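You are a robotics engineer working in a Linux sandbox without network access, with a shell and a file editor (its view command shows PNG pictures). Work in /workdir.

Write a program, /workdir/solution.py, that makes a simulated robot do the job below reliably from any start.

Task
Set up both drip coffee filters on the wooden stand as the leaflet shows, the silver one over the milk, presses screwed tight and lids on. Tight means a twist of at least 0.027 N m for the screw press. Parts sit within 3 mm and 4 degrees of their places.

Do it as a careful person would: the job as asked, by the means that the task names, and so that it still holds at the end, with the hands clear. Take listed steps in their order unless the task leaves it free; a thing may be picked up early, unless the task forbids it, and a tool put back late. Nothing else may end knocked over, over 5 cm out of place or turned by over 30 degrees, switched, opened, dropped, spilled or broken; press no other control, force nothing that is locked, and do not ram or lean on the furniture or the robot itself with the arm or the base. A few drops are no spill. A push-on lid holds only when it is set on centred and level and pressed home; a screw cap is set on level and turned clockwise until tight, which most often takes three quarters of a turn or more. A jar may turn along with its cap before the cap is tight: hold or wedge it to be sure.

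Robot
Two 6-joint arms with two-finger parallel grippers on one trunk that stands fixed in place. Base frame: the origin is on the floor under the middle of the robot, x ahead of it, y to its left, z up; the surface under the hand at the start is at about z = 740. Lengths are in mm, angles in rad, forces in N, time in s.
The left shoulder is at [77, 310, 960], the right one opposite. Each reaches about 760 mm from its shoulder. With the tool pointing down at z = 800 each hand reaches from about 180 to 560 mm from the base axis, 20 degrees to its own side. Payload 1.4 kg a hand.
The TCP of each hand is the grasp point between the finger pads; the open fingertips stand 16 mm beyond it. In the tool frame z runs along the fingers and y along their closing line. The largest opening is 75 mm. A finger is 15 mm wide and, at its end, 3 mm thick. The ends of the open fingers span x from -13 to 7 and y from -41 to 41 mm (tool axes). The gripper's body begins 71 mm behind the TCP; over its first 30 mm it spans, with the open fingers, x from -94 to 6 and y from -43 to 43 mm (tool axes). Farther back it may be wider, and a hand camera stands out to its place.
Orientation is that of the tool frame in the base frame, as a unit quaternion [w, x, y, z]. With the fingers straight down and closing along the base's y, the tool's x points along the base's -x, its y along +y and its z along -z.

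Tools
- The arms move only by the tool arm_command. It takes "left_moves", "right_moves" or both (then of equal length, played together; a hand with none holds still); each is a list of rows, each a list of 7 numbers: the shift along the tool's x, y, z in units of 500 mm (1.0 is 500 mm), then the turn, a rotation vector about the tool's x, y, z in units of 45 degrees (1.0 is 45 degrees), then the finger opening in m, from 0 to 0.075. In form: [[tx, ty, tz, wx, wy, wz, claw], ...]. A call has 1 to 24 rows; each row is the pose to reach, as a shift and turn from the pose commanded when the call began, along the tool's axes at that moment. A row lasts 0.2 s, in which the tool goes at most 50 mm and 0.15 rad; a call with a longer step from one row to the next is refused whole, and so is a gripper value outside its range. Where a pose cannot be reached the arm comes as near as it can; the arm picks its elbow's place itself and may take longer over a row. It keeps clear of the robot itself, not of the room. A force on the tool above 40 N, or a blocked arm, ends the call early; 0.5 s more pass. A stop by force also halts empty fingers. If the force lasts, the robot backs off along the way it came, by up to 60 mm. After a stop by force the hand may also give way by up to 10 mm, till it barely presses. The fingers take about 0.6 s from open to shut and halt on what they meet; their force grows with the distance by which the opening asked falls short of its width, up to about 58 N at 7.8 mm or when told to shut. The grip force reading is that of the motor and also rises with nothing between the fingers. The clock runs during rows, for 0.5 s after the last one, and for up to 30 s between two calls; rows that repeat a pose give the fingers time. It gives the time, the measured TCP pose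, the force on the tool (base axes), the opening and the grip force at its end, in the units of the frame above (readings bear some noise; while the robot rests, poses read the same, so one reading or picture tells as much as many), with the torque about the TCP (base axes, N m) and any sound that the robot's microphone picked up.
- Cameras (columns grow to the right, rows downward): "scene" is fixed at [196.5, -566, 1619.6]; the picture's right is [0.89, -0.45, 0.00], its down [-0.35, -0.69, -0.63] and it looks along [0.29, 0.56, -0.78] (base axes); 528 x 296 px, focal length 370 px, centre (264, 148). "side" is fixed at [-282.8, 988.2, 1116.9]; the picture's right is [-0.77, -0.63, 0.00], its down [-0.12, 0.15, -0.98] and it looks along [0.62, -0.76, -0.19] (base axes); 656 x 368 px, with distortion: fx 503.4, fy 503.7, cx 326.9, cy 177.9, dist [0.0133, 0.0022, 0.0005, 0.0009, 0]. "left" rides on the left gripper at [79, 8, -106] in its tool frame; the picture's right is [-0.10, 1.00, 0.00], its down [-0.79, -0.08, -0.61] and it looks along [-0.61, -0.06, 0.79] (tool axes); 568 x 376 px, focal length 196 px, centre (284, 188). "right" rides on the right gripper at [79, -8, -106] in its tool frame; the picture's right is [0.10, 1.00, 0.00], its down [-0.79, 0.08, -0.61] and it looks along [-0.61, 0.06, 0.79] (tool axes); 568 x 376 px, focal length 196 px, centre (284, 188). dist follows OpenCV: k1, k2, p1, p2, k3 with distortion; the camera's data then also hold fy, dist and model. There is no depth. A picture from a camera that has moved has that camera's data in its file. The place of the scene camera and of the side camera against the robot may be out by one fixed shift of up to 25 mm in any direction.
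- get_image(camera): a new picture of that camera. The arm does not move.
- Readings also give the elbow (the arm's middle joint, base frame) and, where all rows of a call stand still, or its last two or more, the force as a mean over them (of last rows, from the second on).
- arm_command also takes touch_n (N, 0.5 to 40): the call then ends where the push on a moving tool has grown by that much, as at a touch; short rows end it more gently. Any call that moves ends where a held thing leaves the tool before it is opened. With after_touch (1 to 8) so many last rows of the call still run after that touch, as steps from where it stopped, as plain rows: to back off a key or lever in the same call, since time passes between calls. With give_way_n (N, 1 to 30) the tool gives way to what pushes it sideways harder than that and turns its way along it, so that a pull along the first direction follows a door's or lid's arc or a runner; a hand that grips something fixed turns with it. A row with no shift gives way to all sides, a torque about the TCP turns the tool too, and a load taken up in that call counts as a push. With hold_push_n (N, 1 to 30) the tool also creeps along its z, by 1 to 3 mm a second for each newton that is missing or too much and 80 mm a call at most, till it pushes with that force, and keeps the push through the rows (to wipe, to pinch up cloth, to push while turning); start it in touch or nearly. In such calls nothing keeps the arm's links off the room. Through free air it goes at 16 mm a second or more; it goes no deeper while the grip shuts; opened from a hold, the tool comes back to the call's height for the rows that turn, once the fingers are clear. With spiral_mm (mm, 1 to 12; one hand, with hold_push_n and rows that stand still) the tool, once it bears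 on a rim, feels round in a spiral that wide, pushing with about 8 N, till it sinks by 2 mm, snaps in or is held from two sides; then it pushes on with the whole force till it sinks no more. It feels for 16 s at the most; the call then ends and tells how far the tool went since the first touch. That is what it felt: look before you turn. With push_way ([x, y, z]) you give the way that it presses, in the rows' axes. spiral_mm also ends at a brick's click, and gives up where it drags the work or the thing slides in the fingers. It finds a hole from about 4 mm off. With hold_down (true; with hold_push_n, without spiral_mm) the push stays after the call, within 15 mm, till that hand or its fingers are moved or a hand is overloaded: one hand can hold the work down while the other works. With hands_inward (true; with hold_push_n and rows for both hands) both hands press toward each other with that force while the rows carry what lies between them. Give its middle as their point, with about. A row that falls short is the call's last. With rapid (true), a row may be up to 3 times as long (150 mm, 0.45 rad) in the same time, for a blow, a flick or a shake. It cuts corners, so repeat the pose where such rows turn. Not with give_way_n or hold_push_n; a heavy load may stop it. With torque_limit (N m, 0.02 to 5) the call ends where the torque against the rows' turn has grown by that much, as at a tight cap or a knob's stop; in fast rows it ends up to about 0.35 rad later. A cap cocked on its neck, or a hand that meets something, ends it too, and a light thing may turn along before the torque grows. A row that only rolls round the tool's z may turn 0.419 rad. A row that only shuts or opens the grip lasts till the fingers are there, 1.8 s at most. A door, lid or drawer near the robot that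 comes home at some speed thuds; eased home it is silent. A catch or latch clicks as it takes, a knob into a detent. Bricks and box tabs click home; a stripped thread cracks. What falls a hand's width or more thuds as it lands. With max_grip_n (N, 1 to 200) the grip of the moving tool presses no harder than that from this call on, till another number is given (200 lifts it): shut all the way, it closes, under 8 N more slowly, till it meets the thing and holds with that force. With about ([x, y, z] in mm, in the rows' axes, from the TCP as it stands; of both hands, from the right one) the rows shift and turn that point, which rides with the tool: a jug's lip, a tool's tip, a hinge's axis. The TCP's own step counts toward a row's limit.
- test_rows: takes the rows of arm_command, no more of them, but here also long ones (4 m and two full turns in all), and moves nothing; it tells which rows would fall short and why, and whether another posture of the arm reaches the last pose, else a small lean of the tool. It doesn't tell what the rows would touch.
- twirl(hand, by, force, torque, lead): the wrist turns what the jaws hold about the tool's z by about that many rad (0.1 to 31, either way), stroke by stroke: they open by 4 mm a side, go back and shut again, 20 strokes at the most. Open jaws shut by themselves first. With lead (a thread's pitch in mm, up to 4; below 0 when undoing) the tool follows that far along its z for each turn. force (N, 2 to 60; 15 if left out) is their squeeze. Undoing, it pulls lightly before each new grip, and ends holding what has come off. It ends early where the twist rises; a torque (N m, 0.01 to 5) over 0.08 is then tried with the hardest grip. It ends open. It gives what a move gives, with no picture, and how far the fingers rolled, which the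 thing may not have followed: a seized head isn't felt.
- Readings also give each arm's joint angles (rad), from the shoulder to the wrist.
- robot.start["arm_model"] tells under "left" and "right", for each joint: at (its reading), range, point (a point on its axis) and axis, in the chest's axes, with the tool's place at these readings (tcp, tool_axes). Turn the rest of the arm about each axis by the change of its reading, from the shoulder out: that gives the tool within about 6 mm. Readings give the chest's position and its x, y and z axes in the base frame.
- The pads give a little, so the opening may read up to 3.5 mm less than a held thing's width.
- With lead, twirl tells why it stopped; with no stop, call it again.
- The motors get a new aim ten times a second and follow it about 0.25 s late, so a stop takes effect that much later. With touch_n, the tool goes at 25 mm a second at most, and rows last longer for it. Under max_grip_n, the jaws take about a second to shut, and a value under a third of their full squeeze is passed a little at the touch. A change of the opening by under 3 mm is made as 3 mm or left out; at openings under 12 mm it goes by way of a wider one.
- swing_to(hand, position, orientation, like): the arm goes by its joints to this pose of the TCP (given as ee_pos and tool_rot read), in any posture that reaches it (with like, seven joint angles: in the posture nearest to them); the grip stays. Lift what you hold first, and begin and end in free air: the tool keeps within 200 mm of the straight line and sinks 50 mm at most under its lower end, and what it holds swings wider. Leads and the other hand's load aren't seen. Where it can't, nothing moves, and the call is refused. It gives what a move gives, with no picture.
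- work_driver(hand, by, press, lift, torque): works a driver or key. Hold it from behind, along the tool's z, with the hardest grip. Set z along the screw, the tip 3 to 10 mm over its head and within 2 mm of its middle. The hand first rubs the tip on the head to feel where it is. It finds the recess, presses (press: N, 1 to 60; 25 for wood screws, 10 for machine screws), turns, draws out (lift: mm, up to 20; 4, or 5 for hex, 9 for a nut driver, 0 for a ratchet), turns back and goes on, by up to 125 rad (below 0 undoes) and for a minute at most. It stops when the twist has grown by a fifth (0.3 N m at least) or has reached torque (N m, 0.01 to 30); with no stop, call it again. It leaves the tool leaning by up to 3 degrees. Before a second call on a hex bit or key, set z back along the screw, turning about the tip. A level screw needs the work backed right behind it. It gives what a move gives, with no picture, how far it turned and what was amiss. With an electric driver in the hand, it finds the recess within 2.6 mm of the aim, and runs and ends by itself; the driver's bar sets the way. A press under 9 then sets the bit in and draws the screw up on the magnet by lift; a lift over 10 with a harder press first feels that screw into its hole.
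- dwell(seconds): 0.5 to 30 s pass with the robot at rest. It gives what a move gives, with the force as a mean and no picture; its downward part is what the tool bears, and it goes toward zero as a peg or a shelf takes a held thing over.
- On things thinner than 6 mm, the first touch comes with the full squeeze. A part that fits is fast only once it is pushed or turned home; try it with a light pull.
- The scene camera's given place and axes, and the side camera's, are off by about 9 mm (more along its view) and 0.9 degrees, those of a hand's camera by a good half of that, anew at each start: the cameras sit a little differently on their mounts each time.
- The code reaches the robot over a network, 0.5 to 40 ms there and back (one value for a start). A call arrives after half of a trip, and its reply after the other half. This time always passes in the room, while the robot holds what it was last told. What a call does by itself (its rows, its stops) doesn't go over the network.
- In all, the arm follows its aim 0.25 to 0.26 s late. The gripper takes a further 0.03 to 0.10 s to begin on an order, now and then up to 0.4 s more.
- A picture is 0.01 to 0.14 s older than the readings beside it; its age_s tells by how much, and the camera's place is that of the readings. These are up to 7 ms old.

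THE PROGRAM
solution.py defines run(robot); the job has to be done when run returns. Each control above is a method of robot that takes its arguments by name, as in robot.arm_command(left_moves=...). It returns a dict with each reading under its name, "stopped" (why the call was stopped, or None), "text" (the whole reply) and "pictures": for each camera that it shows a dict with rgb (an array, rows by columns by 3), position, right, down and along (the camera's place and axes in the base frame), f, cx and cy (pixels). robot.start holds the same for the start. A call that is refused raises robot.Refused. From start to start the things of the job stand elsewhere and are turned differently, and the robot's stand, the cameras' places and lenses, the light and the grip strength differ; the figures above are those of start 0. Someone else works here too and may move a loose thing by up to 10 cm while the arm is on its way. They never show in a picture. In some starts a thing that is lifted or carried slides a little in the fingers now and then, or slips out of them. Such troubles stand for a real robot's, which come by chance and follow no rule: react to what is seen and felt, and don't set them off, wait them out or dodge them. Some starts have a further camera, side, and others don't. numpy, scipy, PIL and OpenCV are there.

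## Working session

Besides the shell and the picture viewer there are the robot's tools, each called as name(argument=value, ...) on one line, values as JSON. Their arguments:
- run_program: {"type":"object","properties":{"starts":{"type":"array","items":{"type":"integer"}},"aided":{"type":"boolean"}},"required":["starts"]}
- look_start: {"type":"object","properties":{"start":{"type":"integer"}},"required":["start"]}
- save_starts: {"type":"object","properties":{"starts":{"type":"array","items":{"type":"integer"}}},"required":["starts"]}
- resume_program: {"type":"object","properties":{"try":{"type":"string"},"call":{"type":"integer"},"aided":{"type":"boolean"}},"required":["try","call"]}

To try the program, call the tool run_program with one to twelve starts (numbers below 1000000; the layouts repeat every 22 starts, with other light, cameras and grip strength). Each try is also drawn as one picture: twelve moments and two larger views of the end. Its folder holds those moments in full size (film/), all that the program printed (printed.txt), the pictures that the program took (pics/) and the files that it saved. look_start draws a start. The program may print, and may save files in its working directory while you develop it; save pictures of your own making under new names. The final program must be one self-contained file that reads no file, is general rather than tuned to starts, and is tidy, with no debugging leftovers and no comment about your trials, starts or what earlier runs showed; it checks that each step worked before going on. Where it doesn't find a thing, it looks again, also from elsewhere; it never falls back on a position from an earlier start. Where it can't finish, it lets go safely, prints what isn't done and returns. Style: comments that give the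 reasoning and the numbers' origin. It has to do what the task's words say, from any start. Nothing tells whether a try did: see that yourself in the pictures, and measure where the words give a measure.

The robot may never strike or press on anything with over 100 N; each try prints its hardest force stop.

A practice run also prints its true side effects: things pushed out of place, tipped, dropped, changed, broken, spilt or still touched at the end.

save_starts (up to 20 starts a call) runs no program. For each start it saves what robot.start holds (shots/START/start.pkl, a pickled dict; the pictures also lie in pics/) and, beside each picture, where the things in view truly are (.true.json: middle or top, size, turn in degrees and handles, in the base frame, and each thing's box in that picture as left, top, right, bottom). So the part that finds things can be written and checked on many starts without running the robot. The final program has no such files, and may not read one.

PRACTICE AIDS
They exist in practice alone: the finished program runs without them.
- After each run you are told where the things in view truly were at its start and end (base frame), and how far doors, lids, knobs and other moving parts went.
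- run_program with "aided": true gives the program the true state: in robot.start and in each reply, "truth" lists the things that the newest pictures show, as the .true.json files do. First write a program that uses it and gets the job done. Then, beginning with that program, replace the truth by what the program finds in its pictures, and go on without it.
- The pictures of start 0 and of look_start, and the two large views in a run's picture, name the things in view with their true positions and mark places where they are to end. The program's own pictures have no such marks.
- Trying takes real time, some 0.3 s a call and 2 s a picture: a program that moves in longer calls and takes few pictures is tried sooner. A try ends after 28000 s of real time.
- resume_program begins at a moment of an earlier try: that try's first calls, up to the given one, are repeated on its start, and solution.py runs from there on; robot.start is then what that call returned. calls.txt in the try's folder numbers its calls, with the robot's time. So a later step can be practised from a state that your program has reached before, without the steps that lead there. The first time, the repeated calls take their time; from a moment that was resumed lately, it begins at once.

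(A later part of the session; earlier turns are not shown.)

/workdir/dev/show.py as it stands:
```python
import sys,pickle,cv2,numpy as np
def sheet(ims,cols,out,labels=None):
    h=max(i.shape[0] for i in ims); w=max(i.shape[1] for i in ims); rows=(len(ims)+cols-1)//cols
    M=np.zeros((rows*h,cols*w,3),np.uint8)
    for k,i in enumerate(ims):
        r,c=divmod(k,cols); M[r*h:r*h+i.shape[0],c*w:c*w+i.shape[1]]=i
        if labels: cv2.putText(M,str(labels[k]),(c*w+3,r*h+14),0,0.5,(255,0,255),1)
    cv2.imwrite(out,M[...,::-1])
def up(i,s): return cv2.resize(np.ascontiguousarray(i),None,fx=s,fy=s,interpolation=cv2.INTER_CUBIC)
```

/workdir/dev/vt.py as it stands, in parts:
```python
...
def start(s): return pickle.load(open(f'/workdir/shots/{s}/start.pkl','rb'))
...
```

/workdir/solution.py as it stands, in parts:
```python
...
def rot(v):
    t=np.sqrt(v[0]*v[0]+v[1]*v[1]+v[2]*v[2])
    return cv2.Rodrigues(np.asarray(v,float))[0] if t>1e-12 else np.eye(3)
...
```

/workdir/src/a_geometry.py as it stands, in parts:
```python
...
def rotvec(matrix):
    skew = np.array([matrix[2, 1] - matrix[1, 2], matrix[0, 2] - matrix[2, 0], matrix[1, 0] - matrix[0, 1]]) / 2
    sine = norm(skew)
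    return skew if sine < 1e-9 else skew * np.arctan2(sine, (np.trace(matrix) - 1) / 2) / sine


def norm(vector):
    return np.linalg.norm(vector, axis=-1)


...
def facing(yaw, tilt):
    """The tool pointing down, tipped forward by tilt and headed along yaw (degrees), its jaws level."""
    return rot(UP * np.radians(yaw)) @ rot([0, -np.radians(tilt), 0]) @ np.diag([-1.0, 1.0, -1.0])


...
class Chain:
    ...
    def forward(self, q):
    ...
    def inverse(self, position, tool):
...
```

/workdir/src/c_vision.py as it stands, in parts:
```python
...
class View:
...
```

View /workdir/pics/a.png

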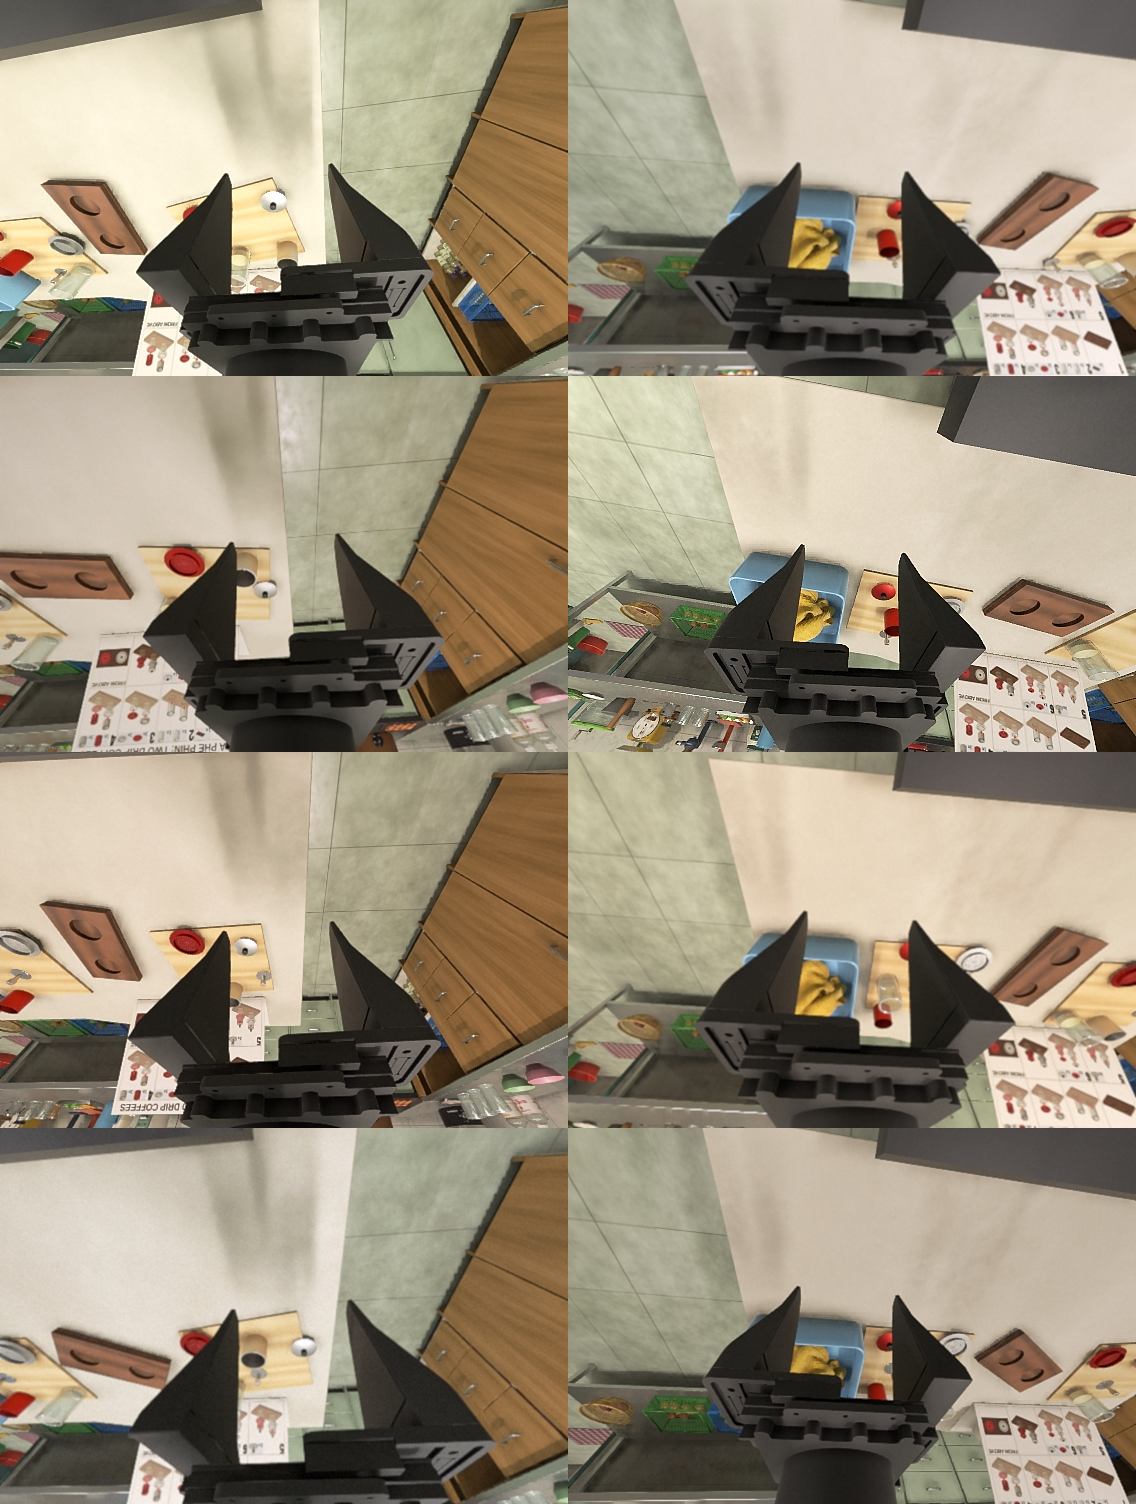

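```bash
cd /workdir; cat > src/d_arm.py <<'E'


class Trouble(Exception):
    """A step went wrong in a way that a fresh look and another go may mend."""


OPEN = 75.0
STIFFNESS = np.array([80, 80, 80, 10, 10, 10]) * 1000.0
FRICTION = np.array([3.6, 4.5, 5.5, 4.6, 5.0, 5.0]) / 1000
FRICTION_PER_REACH = np.array([0, 0.018, 0, 0, 0, 0]) / 1000


def between(start, end, shares):
    turn = rotvec(end[1] @ start[1].T)
    return [(start[0] + (end[0] - start[0]) * share, rot(turn * share) @ start[1]) for share in shares]


def gap(start, end):
    """The way between two poses in mm, with a turn counted at the 300 mm from the fingertips to the wrist."""
    return max(norm(end[0] - start[0]), 300 * norm(rotvec(end[1] @ start[1].T)))


def eased(count):
    share = np.arange(1, count + 1) / count
    return share / 2 + (1 - np.cos(np.pi * share)) / 4


class Arm(Hand):
    def __init__(self, robot, name):
        super().__init__(robot.start, name)
        self.robot, self.reading = robot, robot.start
        self.command = self.q
        self.rest = self.chain.forward(self.q)[:2]
        self.opening = OPEN
        self.lift = 0.0
        self.droop = np.zeros(6)
        self.held = None

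    def read(self, key):
        return np.array(self.reading[f"{self.name}_{key}"])

    @property
    def q(self):
        return self.read("joint angles")[JOINTS]

    @property
    def pose(self):
        return self.forward(self.q)[:2]

    def bearing(self, point):
        x, y, _ = point - self.chain.points[0]
        return np.degrees(np.arctan2(y, x))

    def solve(self, pose):
        q = self.inverse(*pose)
        inside = q is not None and (q > self.chain.low + 0.06).all() and (q < self.chain.high - 0.06).all()
        return q if inside and q[2] > 0.55 else None

    def send(self, commands, **limits):
        for first in range(0, len(commands), 24):
            origin, axes = self.chain.forward(self.command)[:2]
            poses = [self.chain.forward(q)[:2] for q in commands[first:first + 24]]
            rows = [[*((p - origin) @ axes / 500).tolist(), *(rotvec(axes.T @ r) / (np.pi / 4)).tolist(),
                     self.opening / 1000] for p, r in poses]
            self.reading = self.robot.arm_command(**{self.name + "_moves": rows}, **limits)
            self.command = commands[first:first + 24][-1]
            if self.reading["stopped"]:
                self.command = self.q
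                raise Trouble(f"the {self.name} arm was stopped: {self.reading['stopped']}")

    def balance(self, q, lift):
        """The command that holds these joint angles while the hand bears this many N, and the friction about it."""
        position, _, points, axes = self.forward(q)
        torque = np.cross(axes, position - points)[:, 2] * lift
        return q + self.droop + torque / STIFFNESS, FRICTION + FRICTION_PER_REACH * norm((points[3] - points[0])[:2])

    def follow(self, poses, lift=None, free=True):
        lifts = np.linspace(self.lift, self.lift if lift is None else lift, len(poses) + 1)[1:]
        commands, last, way, run = [self.command], self.q, np.zeros(6), np.zeros(6)
        for pose, self.lift in zip(poses, lifts):
            q = self.solve(pose)
            if q is None:
                raise Trouble(f"the {self.name} arm can't reach {pose[0].round()}")
            moves = abs(q - last) > 0.0009
            run = np.where(moves & (np.sign(q - last) != way), 0, run) + moves * abs(q - last)
            way, last = np.where(moves, np.sign(q - last), way), np.where(moves, q, last)
            centre, friction = self.balance(q, self.lift)
            command = centre + way * friction
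            rows = int(gap(self.chain.forward(commands[-1]), self.chain.forward(command)) / 42) + 1
            commands += list(np.linspace(commands[-1], command, rows + 1)[1:])
        self.send(commands[1:] + commands[-1:])
        if free:
            self.droop += np.where(run > 0.004, (q - self.q) / 2, 0)

    def move(self, *stops, speed=30.0, **how):
        poses = [self.pose]
        for stop in stops:
            rows = gap(poses[-1], stop) / speed
            poses += between(poses[-1], stop, eased(int(rows + 2.5)))
        self.follow(poses[1:], **how)

    def grip(self, opening, **limits):
        self.send([self.balance(self.q, self.lift)[0]])
        self.opening = opening
        self.send([self.command], **limits)

    def look(self):
        picture = self.robot.get_image(camera=self.name)["pictures"][self.name]
        return View(self, picture, float(self.read("grip_width")))
E
cat > dev/hook.py <<'E'


# ---- dev hook
import pickle, time, traceback
np.set_printoptions(precision=1, suppress=True, linewidth=200)
class Recorder:
    def __init__(s, robot):
        s._r = robot; s.start = robot.start; s.Refused = robot.Refused; s.f = open('calls.pkl', 'wb'); s.n = 0; s.truth = {}; s.t = 0
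        pickle.dump(('start', {}, robot.start), s.f); s.note(robot.start)
    def note(s, r):
        s.t = r.get('time_s', s.t); s.seen = [t for t in r.get('truth', []) if 'size' in t]
    def __getattr__(s, name):
        def call(**kw):
            r = getattr(s._r, name)(**kw); s.n += 1
            pickle.dump((name, kw, {k: v for k, v in r.items() if k != 'text' or r.get('stopped')}), s.f); s.f.flush(); s.note(r)
            return r
        return call
E
cat > dev/build.sh <<'E'
#!/bin/bash
# usage: build.sh [hook files...]
cd /workdir; cat src/[a-y]_*.py "$@" > solution.py; python -m py_compile solution.py && wc -l solution.py
E
chmod +x dev/build.sh
cat > dev/sv.py <<'E'
SURVEY=[(400,330,960,0,25),(440,420,920,-25,25),(500,320,920,0,35),(430,330,910,5,10),(440,170,920,30,25),(470,200,920,-5,35),(390,140,910,-50,15),(470,70,920,-10,42),(400,170,940,-75,25)]
def run(robot):
    robot=Recorder(robot)
    for name in ('left','right'):
        a=Arm(robot,name)
        for x,y,z,yaw,tilt in SURVEY:
            a.move((np.array([x,y*a.side,z],float),facing(yaw*a.side,tilt))); a.look()
        a.move(a.rest)
    print(robot.t)
E
cat > dev/t6.py <<'E'
exec(open('/workdir/dev/vt.py').read())
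exec(open('/workdir/dev/sv.py').read())
class R: start=start(0)
for name in ('left','right'):
    a=Arm(R,name); print(a.chain.low,a.chain.high, a.chain.points, a.chain.tcp)
    for x,y,z,yaw,tilt in SURVEY:
        print(np.degrees(a.inverse(np.array([x,y*a.side,z],float),facing(yaw*a.side,tilt))),a.solve((np.array([x,y*a.side,z],float),facing(yaw*a.side,tilt))) is not None)
E
python dev/t6.py; dev/build.sh dev/hook.py dev/sv.py
```

```text
[-2.6 -1.5  0.  -1.5  0.  -2.1] [3.  2.1 3.1 1.5 3.1 2.1] [[  60.1  300.1  919.2]
 [  80.1  300.   960.1]
 [ 106.3  300.1 1222.8]
 [ 357.7  300.1 1201.9]
 [ 396.6  300.1 1127.7]
 [ 357.   300.  1092.6]] [317.7 321.5 961.8]
[ -5.5   2.  108.   45.1  87.7  -5. ] True
[-20.6  19.1  96.1  46.8  72.4 -42.8] True
[ -3.   16.9 103.2  25.   88.3  -2.4] True
[-4.6 23.5 91.3 55.3 90.1  0.4] True
[ 22.3  20.9  93.4  49.8 109.5  49.6] True
[ 15.2  13.2 107.7  24.5  95.8   8.3] True
[ 25.9  18.3  98.5  49.5  83.9 -23.4] True
[ 33.1  19.9 102.   18.5 105.2  17.6] True
[ 16.9  13.   98.9  54.2  69.  -55.5] True
[-2.6 -1.5  0.  -1.5  0.  -2.1] [3.  2.1 3.1 1.5 3.1 2.1] [[  60.1 -299.9  919.2]
 [  80.1 -299.9  960.1]
 [ 104.  -299.8 1223. ]
 [ 355.3 -299.9 1202.7]
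 [ 394.8 -299.9 1128.7]
 [ 355.3 -299.9 1093.4]] [ 320.4 -326.6  962.4]
[ -5.6   2.  108.1  45.1  87.7  -5. ] True
[-20.7  19.1  96.1  46.8  72.4 -42.9] True
[ -3.   16.9 103.2  25.   88.3  -2.5] True
[-4.7 23.5 91.3 55.3 90.1  0.3] True
[ 22.3  20.9  93.5  49.7 109.5  49.5] True
[ 15.1  13.2 107.8  24.4  95.8   8.3] True
[ 25.8  18.3  98.5  49.5  83.9 -23.4] True
[ 33.   19.9 102.   18.5 105.2  17.5] True
[ 16.8  13.1  98.9  54.2  69.  -55.6] True
577 solution.py
```

run_program(starts=[0,1,2,3,4,5,6,7,8,9,10], aided=true)

```text
start 0: the program ran to its end; ended at 53 s after 38 calls; force stops 0; side effects: none; picture: runs/016_start0/film.png
truly, at the start (base frame, mm): wooden coffee stand middle [475.0, -27.0, 750.0], turned 171.0 degrees; glass of condensed milk middle [628.0, 272.0, 789.0], turned -165.0 degrees; silver filter saucer middle [542.0, -183.0, 756.0], turned 147.0 degrees; silver filter chamber middle [620.0, 400.0, 774.0], turned 61.0 degrees; silver filter lid middle [460.0, 390.0, 760.0], turned -117.0 degrees; empty coffee tumbler middle [649.0, -217.0, 789.0], turned -23.0 degrees; red filter saucer middle [490.0, 215.0, 756.0], turned -79.0 degrees; red filter chamber middle [571.0, -356.0, 774.0], turned 41.0 degrees; red filter lid middle [475.0, -347.0, 760.0], turned -55.0 degrees; screw press middle [666.0, 190.0, 764.0], turned -105.0 degrees; screw press middle [668.0, -314.0, 764.0], turned -29.0 degrees; coffee glass board middle [552.0, 293.0, 744.0], turned -79.0 degrees; blue washing trug middle [585.0, -567.0, 782.0], turned 180.0 degrees; yellow t-shirt middle [594.0, -570.0, 777.0], its own corners (two of the hem, then the upper outer ends) [[590.0, -491.0, 746.0], [598.0, -563.0, 746.0], [496.0, -619.0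, 746.0], [671.0, -516.0, 746.0]], the middle of its top edge [571.0, -654.0, 750.0], 21% lying open; drip filter board middle [572.0, -312.0, 744.0], turned -90.0 degrees
truly, at the end (base frame, mm): wooden coffee stand middle [475.0, -27.0, 750.0], turned 171.0 degrees; glass of condensed milk middle [628.0, 272.0, 789.0], turned -165.0 degrees; silver filter saucer middle [542.0, -183.0, 756.0], turned 147.0 degrees; silver filter chamber middle [620.0, 400.0, 774.0], turned 61.0 degrees; silver filter lid middle [460.0, 390.0, 760.0], turned -117.0 degrees; empty coffee tumbler middle [649.0, -217.0, 789.0], turned -23.0 degrees; red filter saucer middle [490.0, 215.0, 756.0], turned -79.0 degrees; red filter chamber middle [571.0, -356.0, 774.0], turned 41.0 degrees; red filter lid middle [475.0, -347.0, 760.0], turned -55.0 degrees; screw press middle [666.0, 190.0, 764.0], turned -105.0 degrees; screw press middle [668.0, -314.0, 764.0], turned -29.0 degrees; coffee glass board middle [552.0, 293.0, 744.0], turned -79.0 degrees; blue washing trug middle [585.0, -567.0, 782.0], turned 180.0 degrees; yellow t-shirt middle [594.0, -570.0, 777.0], its own corners (two of the hem, then the upper outer ends) [[590.0, -491.0, 746.0], [598.0, -563.0, 746.0], [496.0, -619.0, 746.0], [671.0, -516.0, 746.0]], the middle of its top edge [571.0, -654.0, 750.0], 21% lying open; drip filter board middle [572.0, -312.0, 744.0], turned -90.0 degrees
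53.2

start 1: the program ran to its end; ended at 53 s after 38 calls; force stops 0; side effects: none; picture: runs/016_start1/film.png
truly, at the start (base frame, mm): wooden coffee stand middle [457.0, 56.0, 750.0], turned 55.0 degrees; glass of condensed milk middle [665.0, 315.0, 789.0], turned -163.0 degrees; silver filter saucer middle [439.0, -211.0, 754.0], turned -140.0 degrees; silver filter chamber middle [622.0, 427.0, 774.0], turned -179.0 degrees; silver filter lid middle [540.0, 275.0, 760.0], turned -120.0 degrees; empty coffee tumbler middle [649.0, -263.0, 789.0], turned -65.0 degrees; red filter saucer middle [439.0, 311.0, 754.0], turned 10.0 degrees; red filter chamber middle [565.0, -172.0, 774.0], turned 42.0 degrees; red filter lid middle [481.0, -345.0, 760.0], turned 149.0 degrees; screw press middle [491.0, 439.0, 764.0], turned -171.0 degrees; screw press middle [649.0, -174.0, 764.0], turned 69.0 degrees; blue washing trug middle [585.0, -517.0, 782.0], turned 180.0 degrees; yellow t-shirt middle [594.0, -520.0, 777.0], its own corners (two of the hem, then the upper outer ends) [[590.0, -441.0, 746.0], [598.0, -513.0, 746.0], [496.0, -569.0, 746.0], [671.0, -466.0, 746.0]], the middle of its top edge [571.0, -604.0, 750.0], 21% lying open; coffee glass board middle [572.0, 350.0, 744.0], turned -90.0 degrees; drip filter board middle [572.0, -262.0, 744.0], turned -90.0 degrees
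truly, at the end (base frame, mm): wooden coffee stand middle [457.0, 56.0, 750.0], turned 55.0 degrees; glass of condensed milk middle [665.0, 315.0, 789.0], turned -163.0 degrees; silver filter saucer middle [439.0, -211.0, 754.0], turned -140.0 degrees; silver filter chamber middle [622.0, 427.0, 774.0], turned -179.0 degrees; silver filter lid middle [540.0, 275.0, 760.0], turned -120.0 degrees; empty coffee tumbler middle [649.0, -263.0, 789.0], turned -65.0 degrees; red filter saucer middle [439.0, 311.0, 754.0], turned 10.0 degrees; red filter chamber middle [565.0, -172.0, 774.0], turned 42.0 degrees; red filter lid middle [481.0, -345.0, 760.0], turned 149.0 degrees; screw press middle [491.0, 439.0, 764.0], turned -171.0 degrees; screw press middle [649.0, -174.0, 764.0], turned 69.0 degrees; blue washing trug middle [585.0, -517.0, 782.0], turned 180.0 degrees; yellow t-shirt middle [594.0, -520.0, 777.0], its own corners (two of the hem, then the upper outer ends) [[590.0, -441.0, 746.0], [598.0, -513.0, 746.0], [496.0, -569.0, 746.0], [671.0, -466.0, 746.0]], the middle of its top edge [571.0, -604.0, 750.0], 21% lying open; coffee glass board middle [572.0, 350.0, 744.0], turned -90.0 degrees; drip filter board middle [572.0, -262.0, 744.0], turned -90.0 degrees
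53.0

start 2: the program ran to its end; ended at 53 s after 38 calls; force stops 0; side effects: none; picture: runs/016_start2/film.png
truly, at the start (base frame, mm): wooden coffee stand middle [549.0, -19.0, 750.0], turned -176.0 degrees; glass of condensed milk middle [647.0, 200.0, 789.0], turned -143.0 degrees; silver filter saucer middle [532.0, -172.0, 754.0], turned -101.0 degrees; silver filter chamber middle [642.0, 442.0, 771.0], turned 109.0 degrees; silver filter lid middle [520.0, 438.0, 759.0], turned 155.0 degrees; empty coffee tumbler middle [628.0, -211.0, 789.0], turned 164.0 degrees; red filter saucer middle [461.0, 299.0, 756.0], turned 58.0 degrees; red filter chamber middle [638.0, -407.0, 774.0], turned -180.0 degrees; red filter lid middle [501.0, -363.0, 760.0], turned 164.0 degrees; screw press middle [488.0, 199.0, 764.0], turned -9.0 degrees; screw press middle [572.0, -312.0, 764.0], turned -90.0 degrees; blue washing trug middle [585.0, -567.0, 782.0], turned 180.0 degrees; yellow t-shirt middle [594.0, -570.0, 777.0], its own corners (two of the hem, then the upper outer ends) [[590.0, -491.0, 746.0], [598.0, -563.0, 746.0], [496.0, -619.0, 746.0], [671.0, -516.0, 746.0]], the middle of its top edge [571.0, -654.0, 750.0], 21% lying open; coffee glass board middle [579.0, 299.0, 744.0], turned -91.0 degrees; drip filter board middle [572.0, -312.0, 744.0], turned -90.0 degrees
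truly, at the end (base frame, mm): wooden coffee stand middle [549.0, -19.0, 750.0], turned -176.0 degrees; glass of condensed milk middle [647.0, 200.0, 789.0], turned -143.0 degrees; silver filter saucer middle [532.0, -172.0, 754.0], turned -101.0 degrees; silver filter chamber middle [642.0, 442.0, 771.0], turned 109.0 degrees; silver filter lid middle [520.0, 438.0, 759.0], turned 155.0 degrees; empty coffee tumbler middle [628.0, -211.0, 789.0], turned 164.0 degrees; red filter saucer middle [461.0, 299.0, 756.0], turned 58.0 degrees; red filter chamber middle [638.0, -407.0, 774.0], turned -180.0 degrees; red filter lid middle [501.0, -363.0, 760.0], turned 164.0 degrees; screw press middle [488.0, 199.0, 764.0], turned -9.0 degrees; screw press middle [572.0, -312.0, 764.0], turned -90.0 degrees; blue washing trug middle [585.0, -567.0, 782.0], turned 180.0 degrees; yellow t-shirt middle [594.0, -570.0, 777.0], its own corners (two of the hem, then the upper outer ends) [[590.0, -491.0, 746.0], [598.0, -563.0, 746.0], [496.0, -619.0, 746.0], [671.0, -516.0, 746.0]], the middle of its top edge [571.0, -654.0, 750.0], 21% lying open; coffee glass board middle [579.0, 299.0, 744.0], turned -91.0 degrees; drip filter board middle [572.0, -312.0, 744.0], turned -90.0 degrees
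52.5

start 3: the program ran to its end; ended at 52 s after 38 calls; force stops 0; side effects: none; picture: runs/016_start3/film.png
truly, at the start (base frame, mm): wooden coffee stand middle [489.0, 55.0, 750.0], turned -167.0 degrees; glass of condensed milk middle [665.0, 300.0, 789.0], turned -163.0 degrees; silver filter saucer middle [522.0, -145.0, 756.0], turned -18.0 degrees; silver filter chamber middle [599.0, 476.0, 772.0], turned -127.0 degrees; silver filter lid middle [448.0, 462.0, 759.0], turned 69.0 degrees; empty coffee tumbler middle [710.0, -179.0, 787.0], turned -104.0 degrees; red filter saucer middle [453.0, 335.0, 756.0], turned 148.0 degrees; red filter chamber middle [666.0, -342.0, 774.0], turned 90.0 degrees; red filter lid middle [560.0, -257.0, 760.0], turned -118.0 degrees; screw press middle [655.0, 385.0, 764.0], turned -78.0 degrees; screw press middle [647.0, -261.0, 764.0], turned -100.0 degrees; yellow t-shirt middle [594.0, -520.0, 777.0], its own corners (two of the hem, then the upper outer ends) [[590.0, -441.0, 746.0], [598.0, -513.0, 746.0], [496.0, -569.0, 746.0], [671.0, -466.0, 746.0]], the middle of its top edge [571.0, -604.0, 750.0], 21% lying open; blue washing trug middle [585.0, -517.0, 782.0], turned 180.0 degrees; drip filter board middle [572.0, -262.0, 744.0], turned -90.0 degrees; coffee glass board middle [561.0, 337.0, 744.0], turned -93.0 degrees
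truly, at the end (base frame, mm): wooden coffee stand middle [489.0, 55.0, 750.0], turned -167.0 degrees; glass of condensed milk middle [665.0, 300.0, 789.0], turned -163.0 degrees; silver filter saucer middle [522.0, -145.0, 756.0], turned -18.0 degrees; silver filter chamber middle [599.0, 476.0, 772.0], turned -127.0 degrees; silver filter lid middle [448.0, 462.0, 759.0], turned 69.0 degrees; empty coffee tumbler middle [710.0, -179.0, 787.0], turned -104.0 degrees; red filter saucer middle [453.0, 335.0, 756.0], turned 148.0 degrees; red filter chamber middle [666.0, -342.0, 774.0], turned 90.0 degrees; red filter lid middle [560.0, -257.0, 760.0], turned -118.0 degrees; screw press middle [655.0, 385.0, 764.0], turned -78.0 degrees; screw press middle [647.0, -261.0, 764.0], turned -100.0 degrees; yellow t-shirt middle [594.0, -520.0, 777.0], its own corners (two of the hem, then the upper outer ends) [[590.0, -441.0, 746.0], [598.0, -513.0, 746.0], [496.0, -569.0, 746.0], [671.0, -466.0, 746.0]], the middle of its top edge [571.0, -604.0, 750.0], 21% lying open; blue washing trug middle [585.0, -517.0, 782.0], turned 180.0 degrees; drip filter board middle [572.0, -262.0, 744.0], turned -90.0 degrees; coffee glass board middle [561.0, 337.0, 744.0], turned -93.0 degrees
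52.3

start 4: the program ran to its end; ended at 53 s after 38 calls; force stops 0; side effects: none; picture: runs/016_start4/film.png
truly, at the start (base frame, mm): wooden coffee stand middle [558.0, -4.0, 750.0], turned 56.0 degrees; glass of condensed milk middle [576.0, 218.0, 789.0], turned 36.0 degrees; silver filter saucer middle [497.0, -247.0, 756.0], turned -90.0 degrees; silver filter chamber middle [647.0, 399.0, 774.0], turned -90.0 degrees; silver filter lid middle [454.0, 416.0, 760.0], turned -38.0 degrees; empty coffee tumbler middle [714.0, -212.0, 786.0], turned 147.0 degrees; red filter saucer middle [440.0, 213.0, 756.0], turned -112.0 degrees; red filter chamber middle [707.0, -378.0, 772.0], turned -117.0 degrees; red filter lid middle [453.0, -356.0, 760.0], turned 67.0 degrees; screw press middle [442.0, 298.0, 764.0], turned 97.0 degrees; screw press middle [561.0, -397.0, 764.0], turned 92.0 degrees; drip filter board middle [572.0, -312.0, 744.0], turned -90.0 degrees; coffee glass board middle [558.0, 303.0, 744.0], turned -94.0 degrees
truly, at the end (base frame, mm): wooden coffee stand middle [558.0, -4.0, 750.0], turned 56.0 degrees; glass of condensed milk middle [576.0, 218.0, 789.0], turned 36.0 degrees; silver filter saucer middle [497.0, -247.0, 756.0], turned -90.0 degrees; silver filter chamber middle [647.0, 399.0, 774.0], turned -90.0 degrees; silver filter lid middle [454.0, 416.0, 760.0], turned -38.0 degrees; empty coffee tumbler middle [714.0, -212.0, 786.0], turned 147.0 degrees; red filter saucer middle [440.0, 213.0, 756.0], turned -112.0 degrees; red filter chamber middle [707.0, -378.0, 772.0], turned -117.0 degrees; red filter lid middle [453.0, -356.0, 760.0], turned 67.0 degrees; screw press middle [442.0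, 298.0, 764.0], turned 97.0 degrees; screw press middle [561.0, -397.0, 764.0], turned 92.0 degrees; drip filter board middle [572.0, -312.0, 744.0], turned -90.0 degrees; coffee glass board middle [558.0, 303.0, 744.0], turned -94.0 degrees
52.6

start 5: the program ran to its end; ended at 53 s after 38 calls; force stops 0; side effects: none; picture: runs/016_start5/film.png
truly, at the start (base frame, mm): wooden coffee stand middle [462.0, -34.0, 750.0], turned 81.0 degrees; glass of condensed milk middle [575.0, 159.0, 789.0], turned -89.0 degrees; silver filter saucer middle [507.0, -247.0, 756.0], turned -112.0 degrees; silver filter chamber middle [458.0, 359.0, 774.0], turned -105.0 degrees; silver filter lid middle [548.0, 389.0, 760.0], turned -18.0 degrees; empty coffee tumbler middle [685.0, -258.0, 789.0], turned 84.0 degrees; red filter saucer middle [445.0, 237.0, 756.0], turned -163.0 degrees; red filter chamber middle [571.0, -364.0, 774.0], turned -164.0 degrees; red filter lid middle [487.0, -412.0, 760.0], turned -92.0 degrees; screw press middle [636.0, 225.0, 764.0], turned 166.0 degrees; screw press middle [676.0, -355.0, 764.0], turned -96.0 degrees; coffee glass board middle [541.0, 270.0, 744.0], turned -97.0 degrees; blue washing trug middle [585.0, -617.0, 782.0], turned 180.0 degrees; yellow t-shirt middle [594.0, -620.0, 777.0], its own corners (two of the hem, then the upper outer ends) [[590.0, -541.0, 746.0], [598.0, -613.0, 746.0], [496.0, -669.0, 746.0], [671.0, -566.0, 746.0]], the middle of its top edge [571.0, -704.0, 750.0], 21% lying open; drip filter board middle [565.0, -345.0, 744.0], turned -92.0 degrees
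truly, at the end (base frame, mm): wooden coffee stand middle [462.0, -34.0, 750.0], turned 81.0 degrees; glass of condensed milk middle [575.0, 159.0, 789.0], turned -89.0 degrees; silver filter saucer middle [507.0, -247.0, 756.0], turned -112.0 degrees; silver filter chamber middle [458.0, 359.0, 774.0], turned -105.0 degrees; silver filter lid middle [548.0, 389.0, 760.0], turned -18.0 degrees; empty coffee tumbler middle [685.0, -258.0, 789.0], turned 84.0 degrees; red filter saucer middle [445.0, 237.0, 756.0], turned -163.0 degrees; red filter chamber middle [571.0, -364.0, 774.0], turned -164.0 degrees; red filter lid middle [487.0, -412.0, 760.0], turned -92.0 degrees; screw press middle [636.0, 225.0, 764.0], turned 166.0 degrees; screw press middle [676.0, -355.0, 764.0], turned -96.0 degrees; coffee glass board middle [541.0, 270.0, 744.0], turned -97.0 degrees; blue washing trug middle [585.0, -617.0, 782.0], turned 180.0 degrees; yellow t-shirt middle [594.0, -620.0, 777.0], its own corners (two of the hem, then the upper outer ends) [[590.0, -541.0, 746.0], [598.0, -613.0, 746.0], [496.0, -669.0, 746.0], [671.0, -566.0, 746.0]], the middle of its top edge [571.0, -704.0, 750.0], 21% lying open; drip filter board middle [565.0, -345.0, 744.0], turned -92.0 degrees
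52.7

start 6: the program ran to its end; ended at 53 s after 38 calls; force stops 0; side effects: none; picture: runs/016_start6/film.png
truly, at the start (base frame, mm): wooden coffee stand middle [508.0, 31.0, 750.0], turned 89.0 degrees; glass of condensed milk middle [672.0, 309.0, 789.0], turned 43.0 degrees; silver filter saucer middle [472.0, -151.0, 756.0], turned -169.0 degrees; silver filter chamber middle [479.0, 389.0, 774.0], turned 93.0 degrees; silver filter lid middle [494.0, 473.0, 760.0], turned 69.0 degrees; empty coffee tumbler middle [581.0, -220.0, 789.0], turned -118.0 degrees; red filter saucer middle [479.0, 291.0, 756.0], turned 6.0 degrees; red filter chamber middle [665.0, -294.0, 774.0], turned -19.0 degrees; red filter lid middle [442.0, -293.0, 760.0], turned 3.0 degrees; screw press middle [574.0, 400.0, 764.0], turned 97.0 degrees; screw press middle [543.0, -345.0, 764.0], turned 140.0 degrees; yellow t-shirt middle [594.0, -520.0, 777.0], its own corners (two of the hem, then the upper outer ends) [[590.0, -441.0, 746.0], [598.0, -513.0, 746.0], [496.0, -569.0, 746.0], [671.0, -466.0, 746.0]], the middle of its top edge [571.0, -604.0, 750.0], 21% lying open; blue washing trug middle [585.0, -517.0, 782.0], turned 180.0 degrees; coffee glass board middle [572.0, 350.0, 744.0], turned -90.0 degrees; drip filter board middle [557.0, -257.0, 744.0], turned -91.0 degrees
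truly, at the end (base frame, mm): wooden coffee stand middle [508.0, 31.0, 750.0], turned 89.0 degrees; glass of condensed milk middle [672.0, 309.0, 789.0], turned 43.0 degrees; silver filter saucer middle [472.0, -151.0, 756.0], turned -169.0 degrees; silver filter chamber middle [479.0, 389.0, 774.0], turned 93.0 degrees; silver filter lid middle [494.0, 473.0, 760.0], turned 69.0 degrees; empty coffee tumbler middle [581.0, -220.0, 789.0], turned -118.0 degrees; red filter saucer middle [479.0, 291.0, 756.0], turned 6.0 degrees; red filter chamber middle [665.0, -294.0, 774.0], turned -19.0 degrees; red filter lid middle [442.0, -293.0, 760.0], turned 3.0 degrees; screw press middle [574.0, 400.0, 764.0], turned 97.0 degrees; screw press middle [543.0, -345.0, 764.0], turned 140.0 degrees; yellow t-shirt middle [594.0, -520.0, 777.0], its own corners (two of the hem, then the upper outer ends) [[590.0, -441.0, 746.0], [598.0, -513.0, 746.0], [496.0, -569.0, 746.0], [671.0, -466.0, 746.0]], the middle of its top edge [571.0, -604.0, 750.0], 21% lying open; blue washing trug middle [585.0, -517.0, 782.0], turned 180.0 degrees; coffee glass board middle [572.0, 350.0, 744.0], turned -90.0 degrees; drip filter board middle [557.0, -257.0, 744.0], turned -91.0 degrees
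52.5

start 7: the program ran to its end; ended at 52 s after 38 calls; force stops 0; side effects: none; picture: runs/016_start7/film.png
truly, at the start (base frame, mm): wooden coffee stand middle [462.0, 29.0, 750.0], turned 15.0 degrees; glass of condensed milk middle [653.0, 175.0, 789.0], turned -87.0 degrees; silver filter saucer middle [509.0, -185.0, 756.0], turned 128.0 degrees; silver filter chamber middle [554.0, 179.0, 774.0], turned -179.0 degrees; silver filter lid middle [530.0, 346.0, 760.0], turned 24.0 degrees; empty coffee tumbler middle [622.0, -223.0, 789.0], turned -173.0 degrees; red filter saucer middle [457.0, 221.0, 756.0], turned 67.0 degrees; red filter chamber middle [653.0, -335.0, 774.0], turned -60.0 degrees; red filter lid middle [513.0, -401.0, 760.0], turned 84.0 degrees; screw press middle [440.0, 410.0, 763.0], turned 47.0 degrees; screw press middle [504.0, -310.0, 764.0], turned -48.0 degrees; coffee glass board middle [560.0, 272.0, 744.0], turned -90.0 degrees; blue washing trug middle [585.0, -567.0, 782.0], turned 180.0 degrees; yellow t-shirt middle [594.0, -570.0, 777.0], its own corners (two of the hem, then the upper outer ends) [[590.0, -491.0, 746.0], [598.0, -563.0, 746.0], [496.0, -619.0, 746.0], [671.0, -516.0, 746.0]], the middle of its top edge [571.0, -654.0, 750.0], 21% lying open; drip filter board middle [572.0, -312.0, 744.0], turned -90.0 degrees
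truly, at the end (base frame, mm): wooden coffee stand middle [462.0, 29.0, 750.0], turned 15.0 degrees; glass of condensed milk middle [653.0, 175.0, 789.0], turned -87.0 degrees; silver filter saucer middle [509.0, -185.0, 756.0], turned 128.0 degrees; silver filter chamber middle [554.0, 179.0, 774.0], turned -179.0 degrees; silver filter lid middle [530.0, 346.0, 760.0], turned 24.0 degrees; empty coffee tumbler middle [622.0, -223.0, 789.0], turned -173.0 degrees; red filter saucer middle [457.0, 221.0, 756.0], turned 67.0 degrees; red filter chamber middle [653.0, -335.0, 774.0], turned -60.0 degrees; red filter lid middle [513.0, -401.0, 760.0], turned 84.0 degrees; screw press middle [440.0, 410.0, 763.0], turned 47.0 degrees; screw press middle [504.0, -310.0, 764.0], turned -48.0 degrees; coffee glass board middle [560.0, 272.0, 744.0], turned -90.0 degrees; blue washing trug middle [585.0, -567.0, 782.0], turned 180.0 degrees; yellow t-shirt middle [594.0, -570.0, 777.0], its own corners (two of the hem, then the upper outer ends) [[590.0, -491.0, 746.0], [598.0, -563.0, 746.0], [496.0, -619.0, 746.0], [671.0, -516.0, 746.0]], the middle of its top edge [571.0, -654.0, 750.0], 21% lying open; drip filter board middle [572.0, -312.0, 744.0], turned -90.0 degrees
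51.9

start 8: the program ran to its end; ended at 53 s after 38 calls; force stops 0; side effects: none; picture: runs/016_start8/film.png
truly, at the start (base frame, mm): wooden coffee stand middle [462.0, 62.0, 750.0], turned -89.0 degrees; glass of condensed milk middle [615.0, 256.0, 789.0], turned -66.0 degrees; silver filter saucer middle [449.0, -180.0, 756.0], turned 25.0 degrees; silver filter chamber middle [598.0, 429.0, 774.0], turned 24.0 degrees; silver filter lid middle [492.0, 489.0, 758.0], turned -92.0 degrees; empty coffee tumbler middle [690.0, -227.0, 789.0], turned -45.0 degrees; red filter saucer middle [461.0, 301.0, 756.0], turned -78.0 degrees; red filter chamber middle [638.0, -310.0, 774.0], turned 81.0 degrees; red filter lid middle [553.0, -189.0, 760.0], turned 113.0 degrees; screw press middle [690.0, 427.0, 764.0], turned 84.0 degrees; screw press middle [530.0, -323.0, 764.0], turned 57.0 degrees; yellow t-shirt middle [594.0, -520.0, 777.0], its own corners (two of the hem, then the upper outer ends) [[590.0, -441.0, 746.0], [598.0, -513.0, 746.0], [496.0, -569.0, 746.0], [671.0, -466.0, 746.0]], the middle of its top edge [571.0, -604.0, 750.0], 21% lying open; blue washing trug middle [585.0, -517.0, 782.0], turned 180.0 degrees; coffee glass board middle [572.0, 350.0, 744.0], turned -90.0 degrees; drip filter board middle [572.0, -262.0, 744.0], turned -90.0 degrees
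truly, at the end (base frame, mm): wooden coffee stand middle [462.0, 62.0, 750.0], turned -89.0 degrees; glass of condensed milk middle [615.0, 256.0, 789.0], turned -66.0 degrees; silver filter saucer middle [449.0, -180.0, 756.0], turned 25.0 degrees; silver filter chamber middle [598.0, 429.0, 774.0], turned 24.0 degrees; silver filter lid middle [492.0, 489.0, 758.0], turned -92.0 degrees; empty coffee tumbler middle [690.0, -227.0, 789.0], turned -45.0 degrees; red filter saucer middle [461.0, 301.0, 756.0], turned -78.0 degrees; red filter chamber middle [638.0, -310.0, 774.0], turned 81.0 degrees; red filter lid middle [553.0, -189.0, 760.0], turned 113.0 degrees; screw press middle [690.0, 427.0, 764.0], turned 84.0 degrees; screw press middle [530.0, -323.0, 764.0], turned 57.0 degrees; yellow t-shirt middle [594.0, -520.0, 777.0], its own corners (two of the hem, then the upper outer ends) [[590.0, -441.0, 746.0], [598.0, -513.0, 746.0], [496.0, -569.0, 746.0], [671.0, -466.0, 746.0]], the middle of its top edge [571.0, -604.0, 750.0], 21% lying open; blue washing trug middle [585.0, -517.0, 782.0], turned 180.0 degrees; coffee glass board middle [572.0, 350.0, 744.0], turned -90.0 degrees; drip filter board middle [572.0, -262.0, 744.0], turned -90.0 degrees
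52.7

start 9: the program ran to its end; ended at 53 s after 38 calls; force stops 0; side effects: none; picture: runs/016_start9/film.png
truly, at the start (base frame, mm): wooden coffee stand middle [488.0, 7.0, 750.0], turned 168.0 degrees; glass of condensed milk middle [651.0, 180.0, 789.0], turned 138.0 degrees; silver filter saucer middle [468.0, -173.0, 756.0], turned 50.0 degrees; silver filter chamber middle [665.0, 295.0, 774.0], turned 165.0 degrees; silver filter lid middle [500.0, 358.0, 760.0], turned -57.0 degrees; empty coffee tumbler middle [558.0, -366.0, 789.0], turned -112.0 degrees; red filter saucer middle [478.0, 224.0, 756.0], turned -48.0 degrees; red filter chamber middle [676.0, -361.0, 774.0], turned 132.0 degrees; red filter lid middle [452.0, -327.0, 760.0], turned 87.0 degrees; screw press middle [615.0, 389.0, 764.0], turned -154.0 degrees; screw press middle [582.0, -281.0, 764.0], turned 180.0 degrees; yellow t-shirt middle [594.0, -570.0, 777.0], its own corners (two of the hem, then the upper outer ends) [[590.0, -491.0, 746.0], [598.0, -563.0, 746.0], [496.0, -619.0, 746.0], [671.0, -516.0, 746.0]], the middle of its top edge [571.0, -654.0, 750.0], 21% lying open; blue washing trug middle [585.0, -567.0, 782.0], turned 180.0 degrees; coffee glass board middle [569.0, 277.0, 744.0], turned -87.0 degrees; drip filter board middle [560.0, -282.0, 744.0], turned -89.0 degrees
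truly, at the end (base frame, mm): wooden coffee stand middle [488.0, 7.0, 750.0], turned 168.0 degrees; glass of condensed milk middle [651.0, 180.0, 789.0], turned 138.0 degrees; silver filter saucer middle [468.0, -173.0, 756.0], turned 50.0 degrees; silver filter chamber middle [665.0, 295.0, 774.0], turned 165.0 degrees; silver filter lid middle [500.0, 358.0, 760.0], turned -57.0 degrees; empty coffee tumbler middle [558.0, -366.0, 789.0], turned -112.0 degrees; red filter saucer middle [478.0, 224.0, 756.0], turned -48.0 degrees; red filter chamber middle [676.0, -361.0, 774.0], turned 132.0 degrees; red filter lid middle [452.0, -327.0, 760.0], turned 87.0 degrees; screw press middle [615.0, 389.0, 764.0], turned -154.0 degrees; screw press middle [582.0, -281.0, 764.0], turned 180.0 degrees; yellow t-shirt middle [594.0, -570.0, 777.0], its own corners (two of the hem, then the upper outer ends) [[590.0, -491.0, 746.0], [598.0, -563.0, 746.0], [496.0, -619.0, 746.0], [671.0, -516.0, 746.0]], the middle of its top edge [571.0, -654.0, 750.0], 21% lying open; blue washing trug middle [585.0, -567.0, 782.0], turned 180.0 degrees; coffee glass board middle [569.0, 277.0, 744.0], turned -87.0 degrees; drip filter board middle [560.0, -282.0, 744.0], turned -89.0 degrees
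52.5

start 10: the program ran to its end; ended at 53 s after 38 calls; force stops 0; side effects: none; picture: runs/016_start10/film.png
truly, at the start (base frame, mm): wooden coffee stand middle [509.0, -72.0, 750.0], turned -149.0 degrees; glass of condensed milk middle [678.0, 179.0, 789.0], turned -28.0 degrees; silver filter saucer middle [451.0, -299.0, 756.0], turned -176.0 degrees; silver filter chamber middle [567.0, 138.0, 774.0], turned 151.0 degrees; silver filter lid middle [463.0, 288.0, 760.0], turned -106.0 degrees; empty coffee tumbler middle [623.0, -324.0, 789.0], turned 130.0 degrees; red filter saucer middle [515.0, 388.0, 754.0], turned 9.0 degrees; red filter chamber middle [603.0, -435.0, 774.0], turned -91.0 degrees; red filter lid middle [473.0, -391.0, 760.0], turned -79.0 degrees; screw press middle [471.0, 183.0, 764.0], turned -66.0 degrees; screw press middle [574.0, -235.0, 764.0], turned -88.0 degrees; drip filter board middle [572.0, -362.0, 744.0], turned -90.0 degrees; blue washing trug middle [585.0, -617.0, 782.0], turned 180.0 degrees; yellow t-shirt middle [594.0, -620.0, 777.0], its own corners (two of the hem, then the upper outer ends) [[590.0, -541.0, 746.0], [598.0, -613.0, 746.0], [496.0, -669.0, 746.0], [671.0, -566.0, 746.0]], the middle of its top edge [571.0, -704.0, 750.0], 21% lying open; coffee glass board middle [572.0, 250.0, 744.0], turned -90.0 degrees
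truly, at the end (base frame, mm): wooden coffee stand middle [509.0, -72.0, 750.0], turned -149.0 degrees; glass of condensed milk middle [678.0, 179.0, 789.0], turned -28.0 degrees; silver filter saucer middle [451.0, -299.0, 756.0], turned -176.0 degrees; silver filter chamber middle [567.0, 138.0, 774.0], turned 151.0 degrees; silver filter lid middle [463.0, 288.0, 760.0], turned -106.0 degrees; empty coffee tumbler middle [623.0, -324.0, 789.0], turned 130.0 degrees; red filter saucer middle [515.0, 388.0, 754.0], turned 9.0 degrees; red filter chamber middle [603.0, -435.0, 774.0], turned -91.0 degrees; red filter lid middle [473.0, -391.0, 760.0], turned -79.0 degrees; screw press middle [471.0, 183.0, 764.0], turned -66.0 degrees; screw press middle [574.0, -235.0, 764.0], turned -88.0 degrees; drip filter board middle [572.0, -362.0, 744.0], turned -90.0 degrees; blue washing trug middle [585.0, -617.0, 782.0], turned 180.0 degrees; yellow t-shirt middle [594.0, -620.0, 777.0], its own corners (two of the hem, then the upper outer ends) [[590.0, -541.0, 746.0], [598.0, -613.0, 746.0], [496.0, -669.0, 746.0], [671.0, -566.0, 746.0]], the middle of its top edge [571.0, -704.0, 750.0], 21% lying open; coffee glass board middle [572.0, 250.0, 744.0], turned -90.0 degrees
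52.6
```

```bash
cd /workdir; cat >> dev/vt.py <<'E'
def calls(d):
    out=[]
    with open(d if d.endswith('.pkl') else f'/workdir/runs/{d}/calls.pkl','rb') as f:
        while True:
            try: out.append(pickle.load(f))
            except (EOFError,pickle.UnpicklingError): return out
def pics(C,cam): return [r['pictures'][cam] for n,k,r in C if n=='get_image' and k['camera']==cam]
E
cat > dev/t5.py <<'E'
exec(open('/workdir/dev/vt.py').read())
C=calls('016_start3')
sheet([p['rgb'][:260] for h in ('left','right') for p in pics(C,h)],3,'/workdir/pics/a.png')
E
python dev/t5.py; du -sh runs; df -h . | tail -1
```

```text
655M	runs
/dev/vda        252G  2.4G   79G   3% /
```

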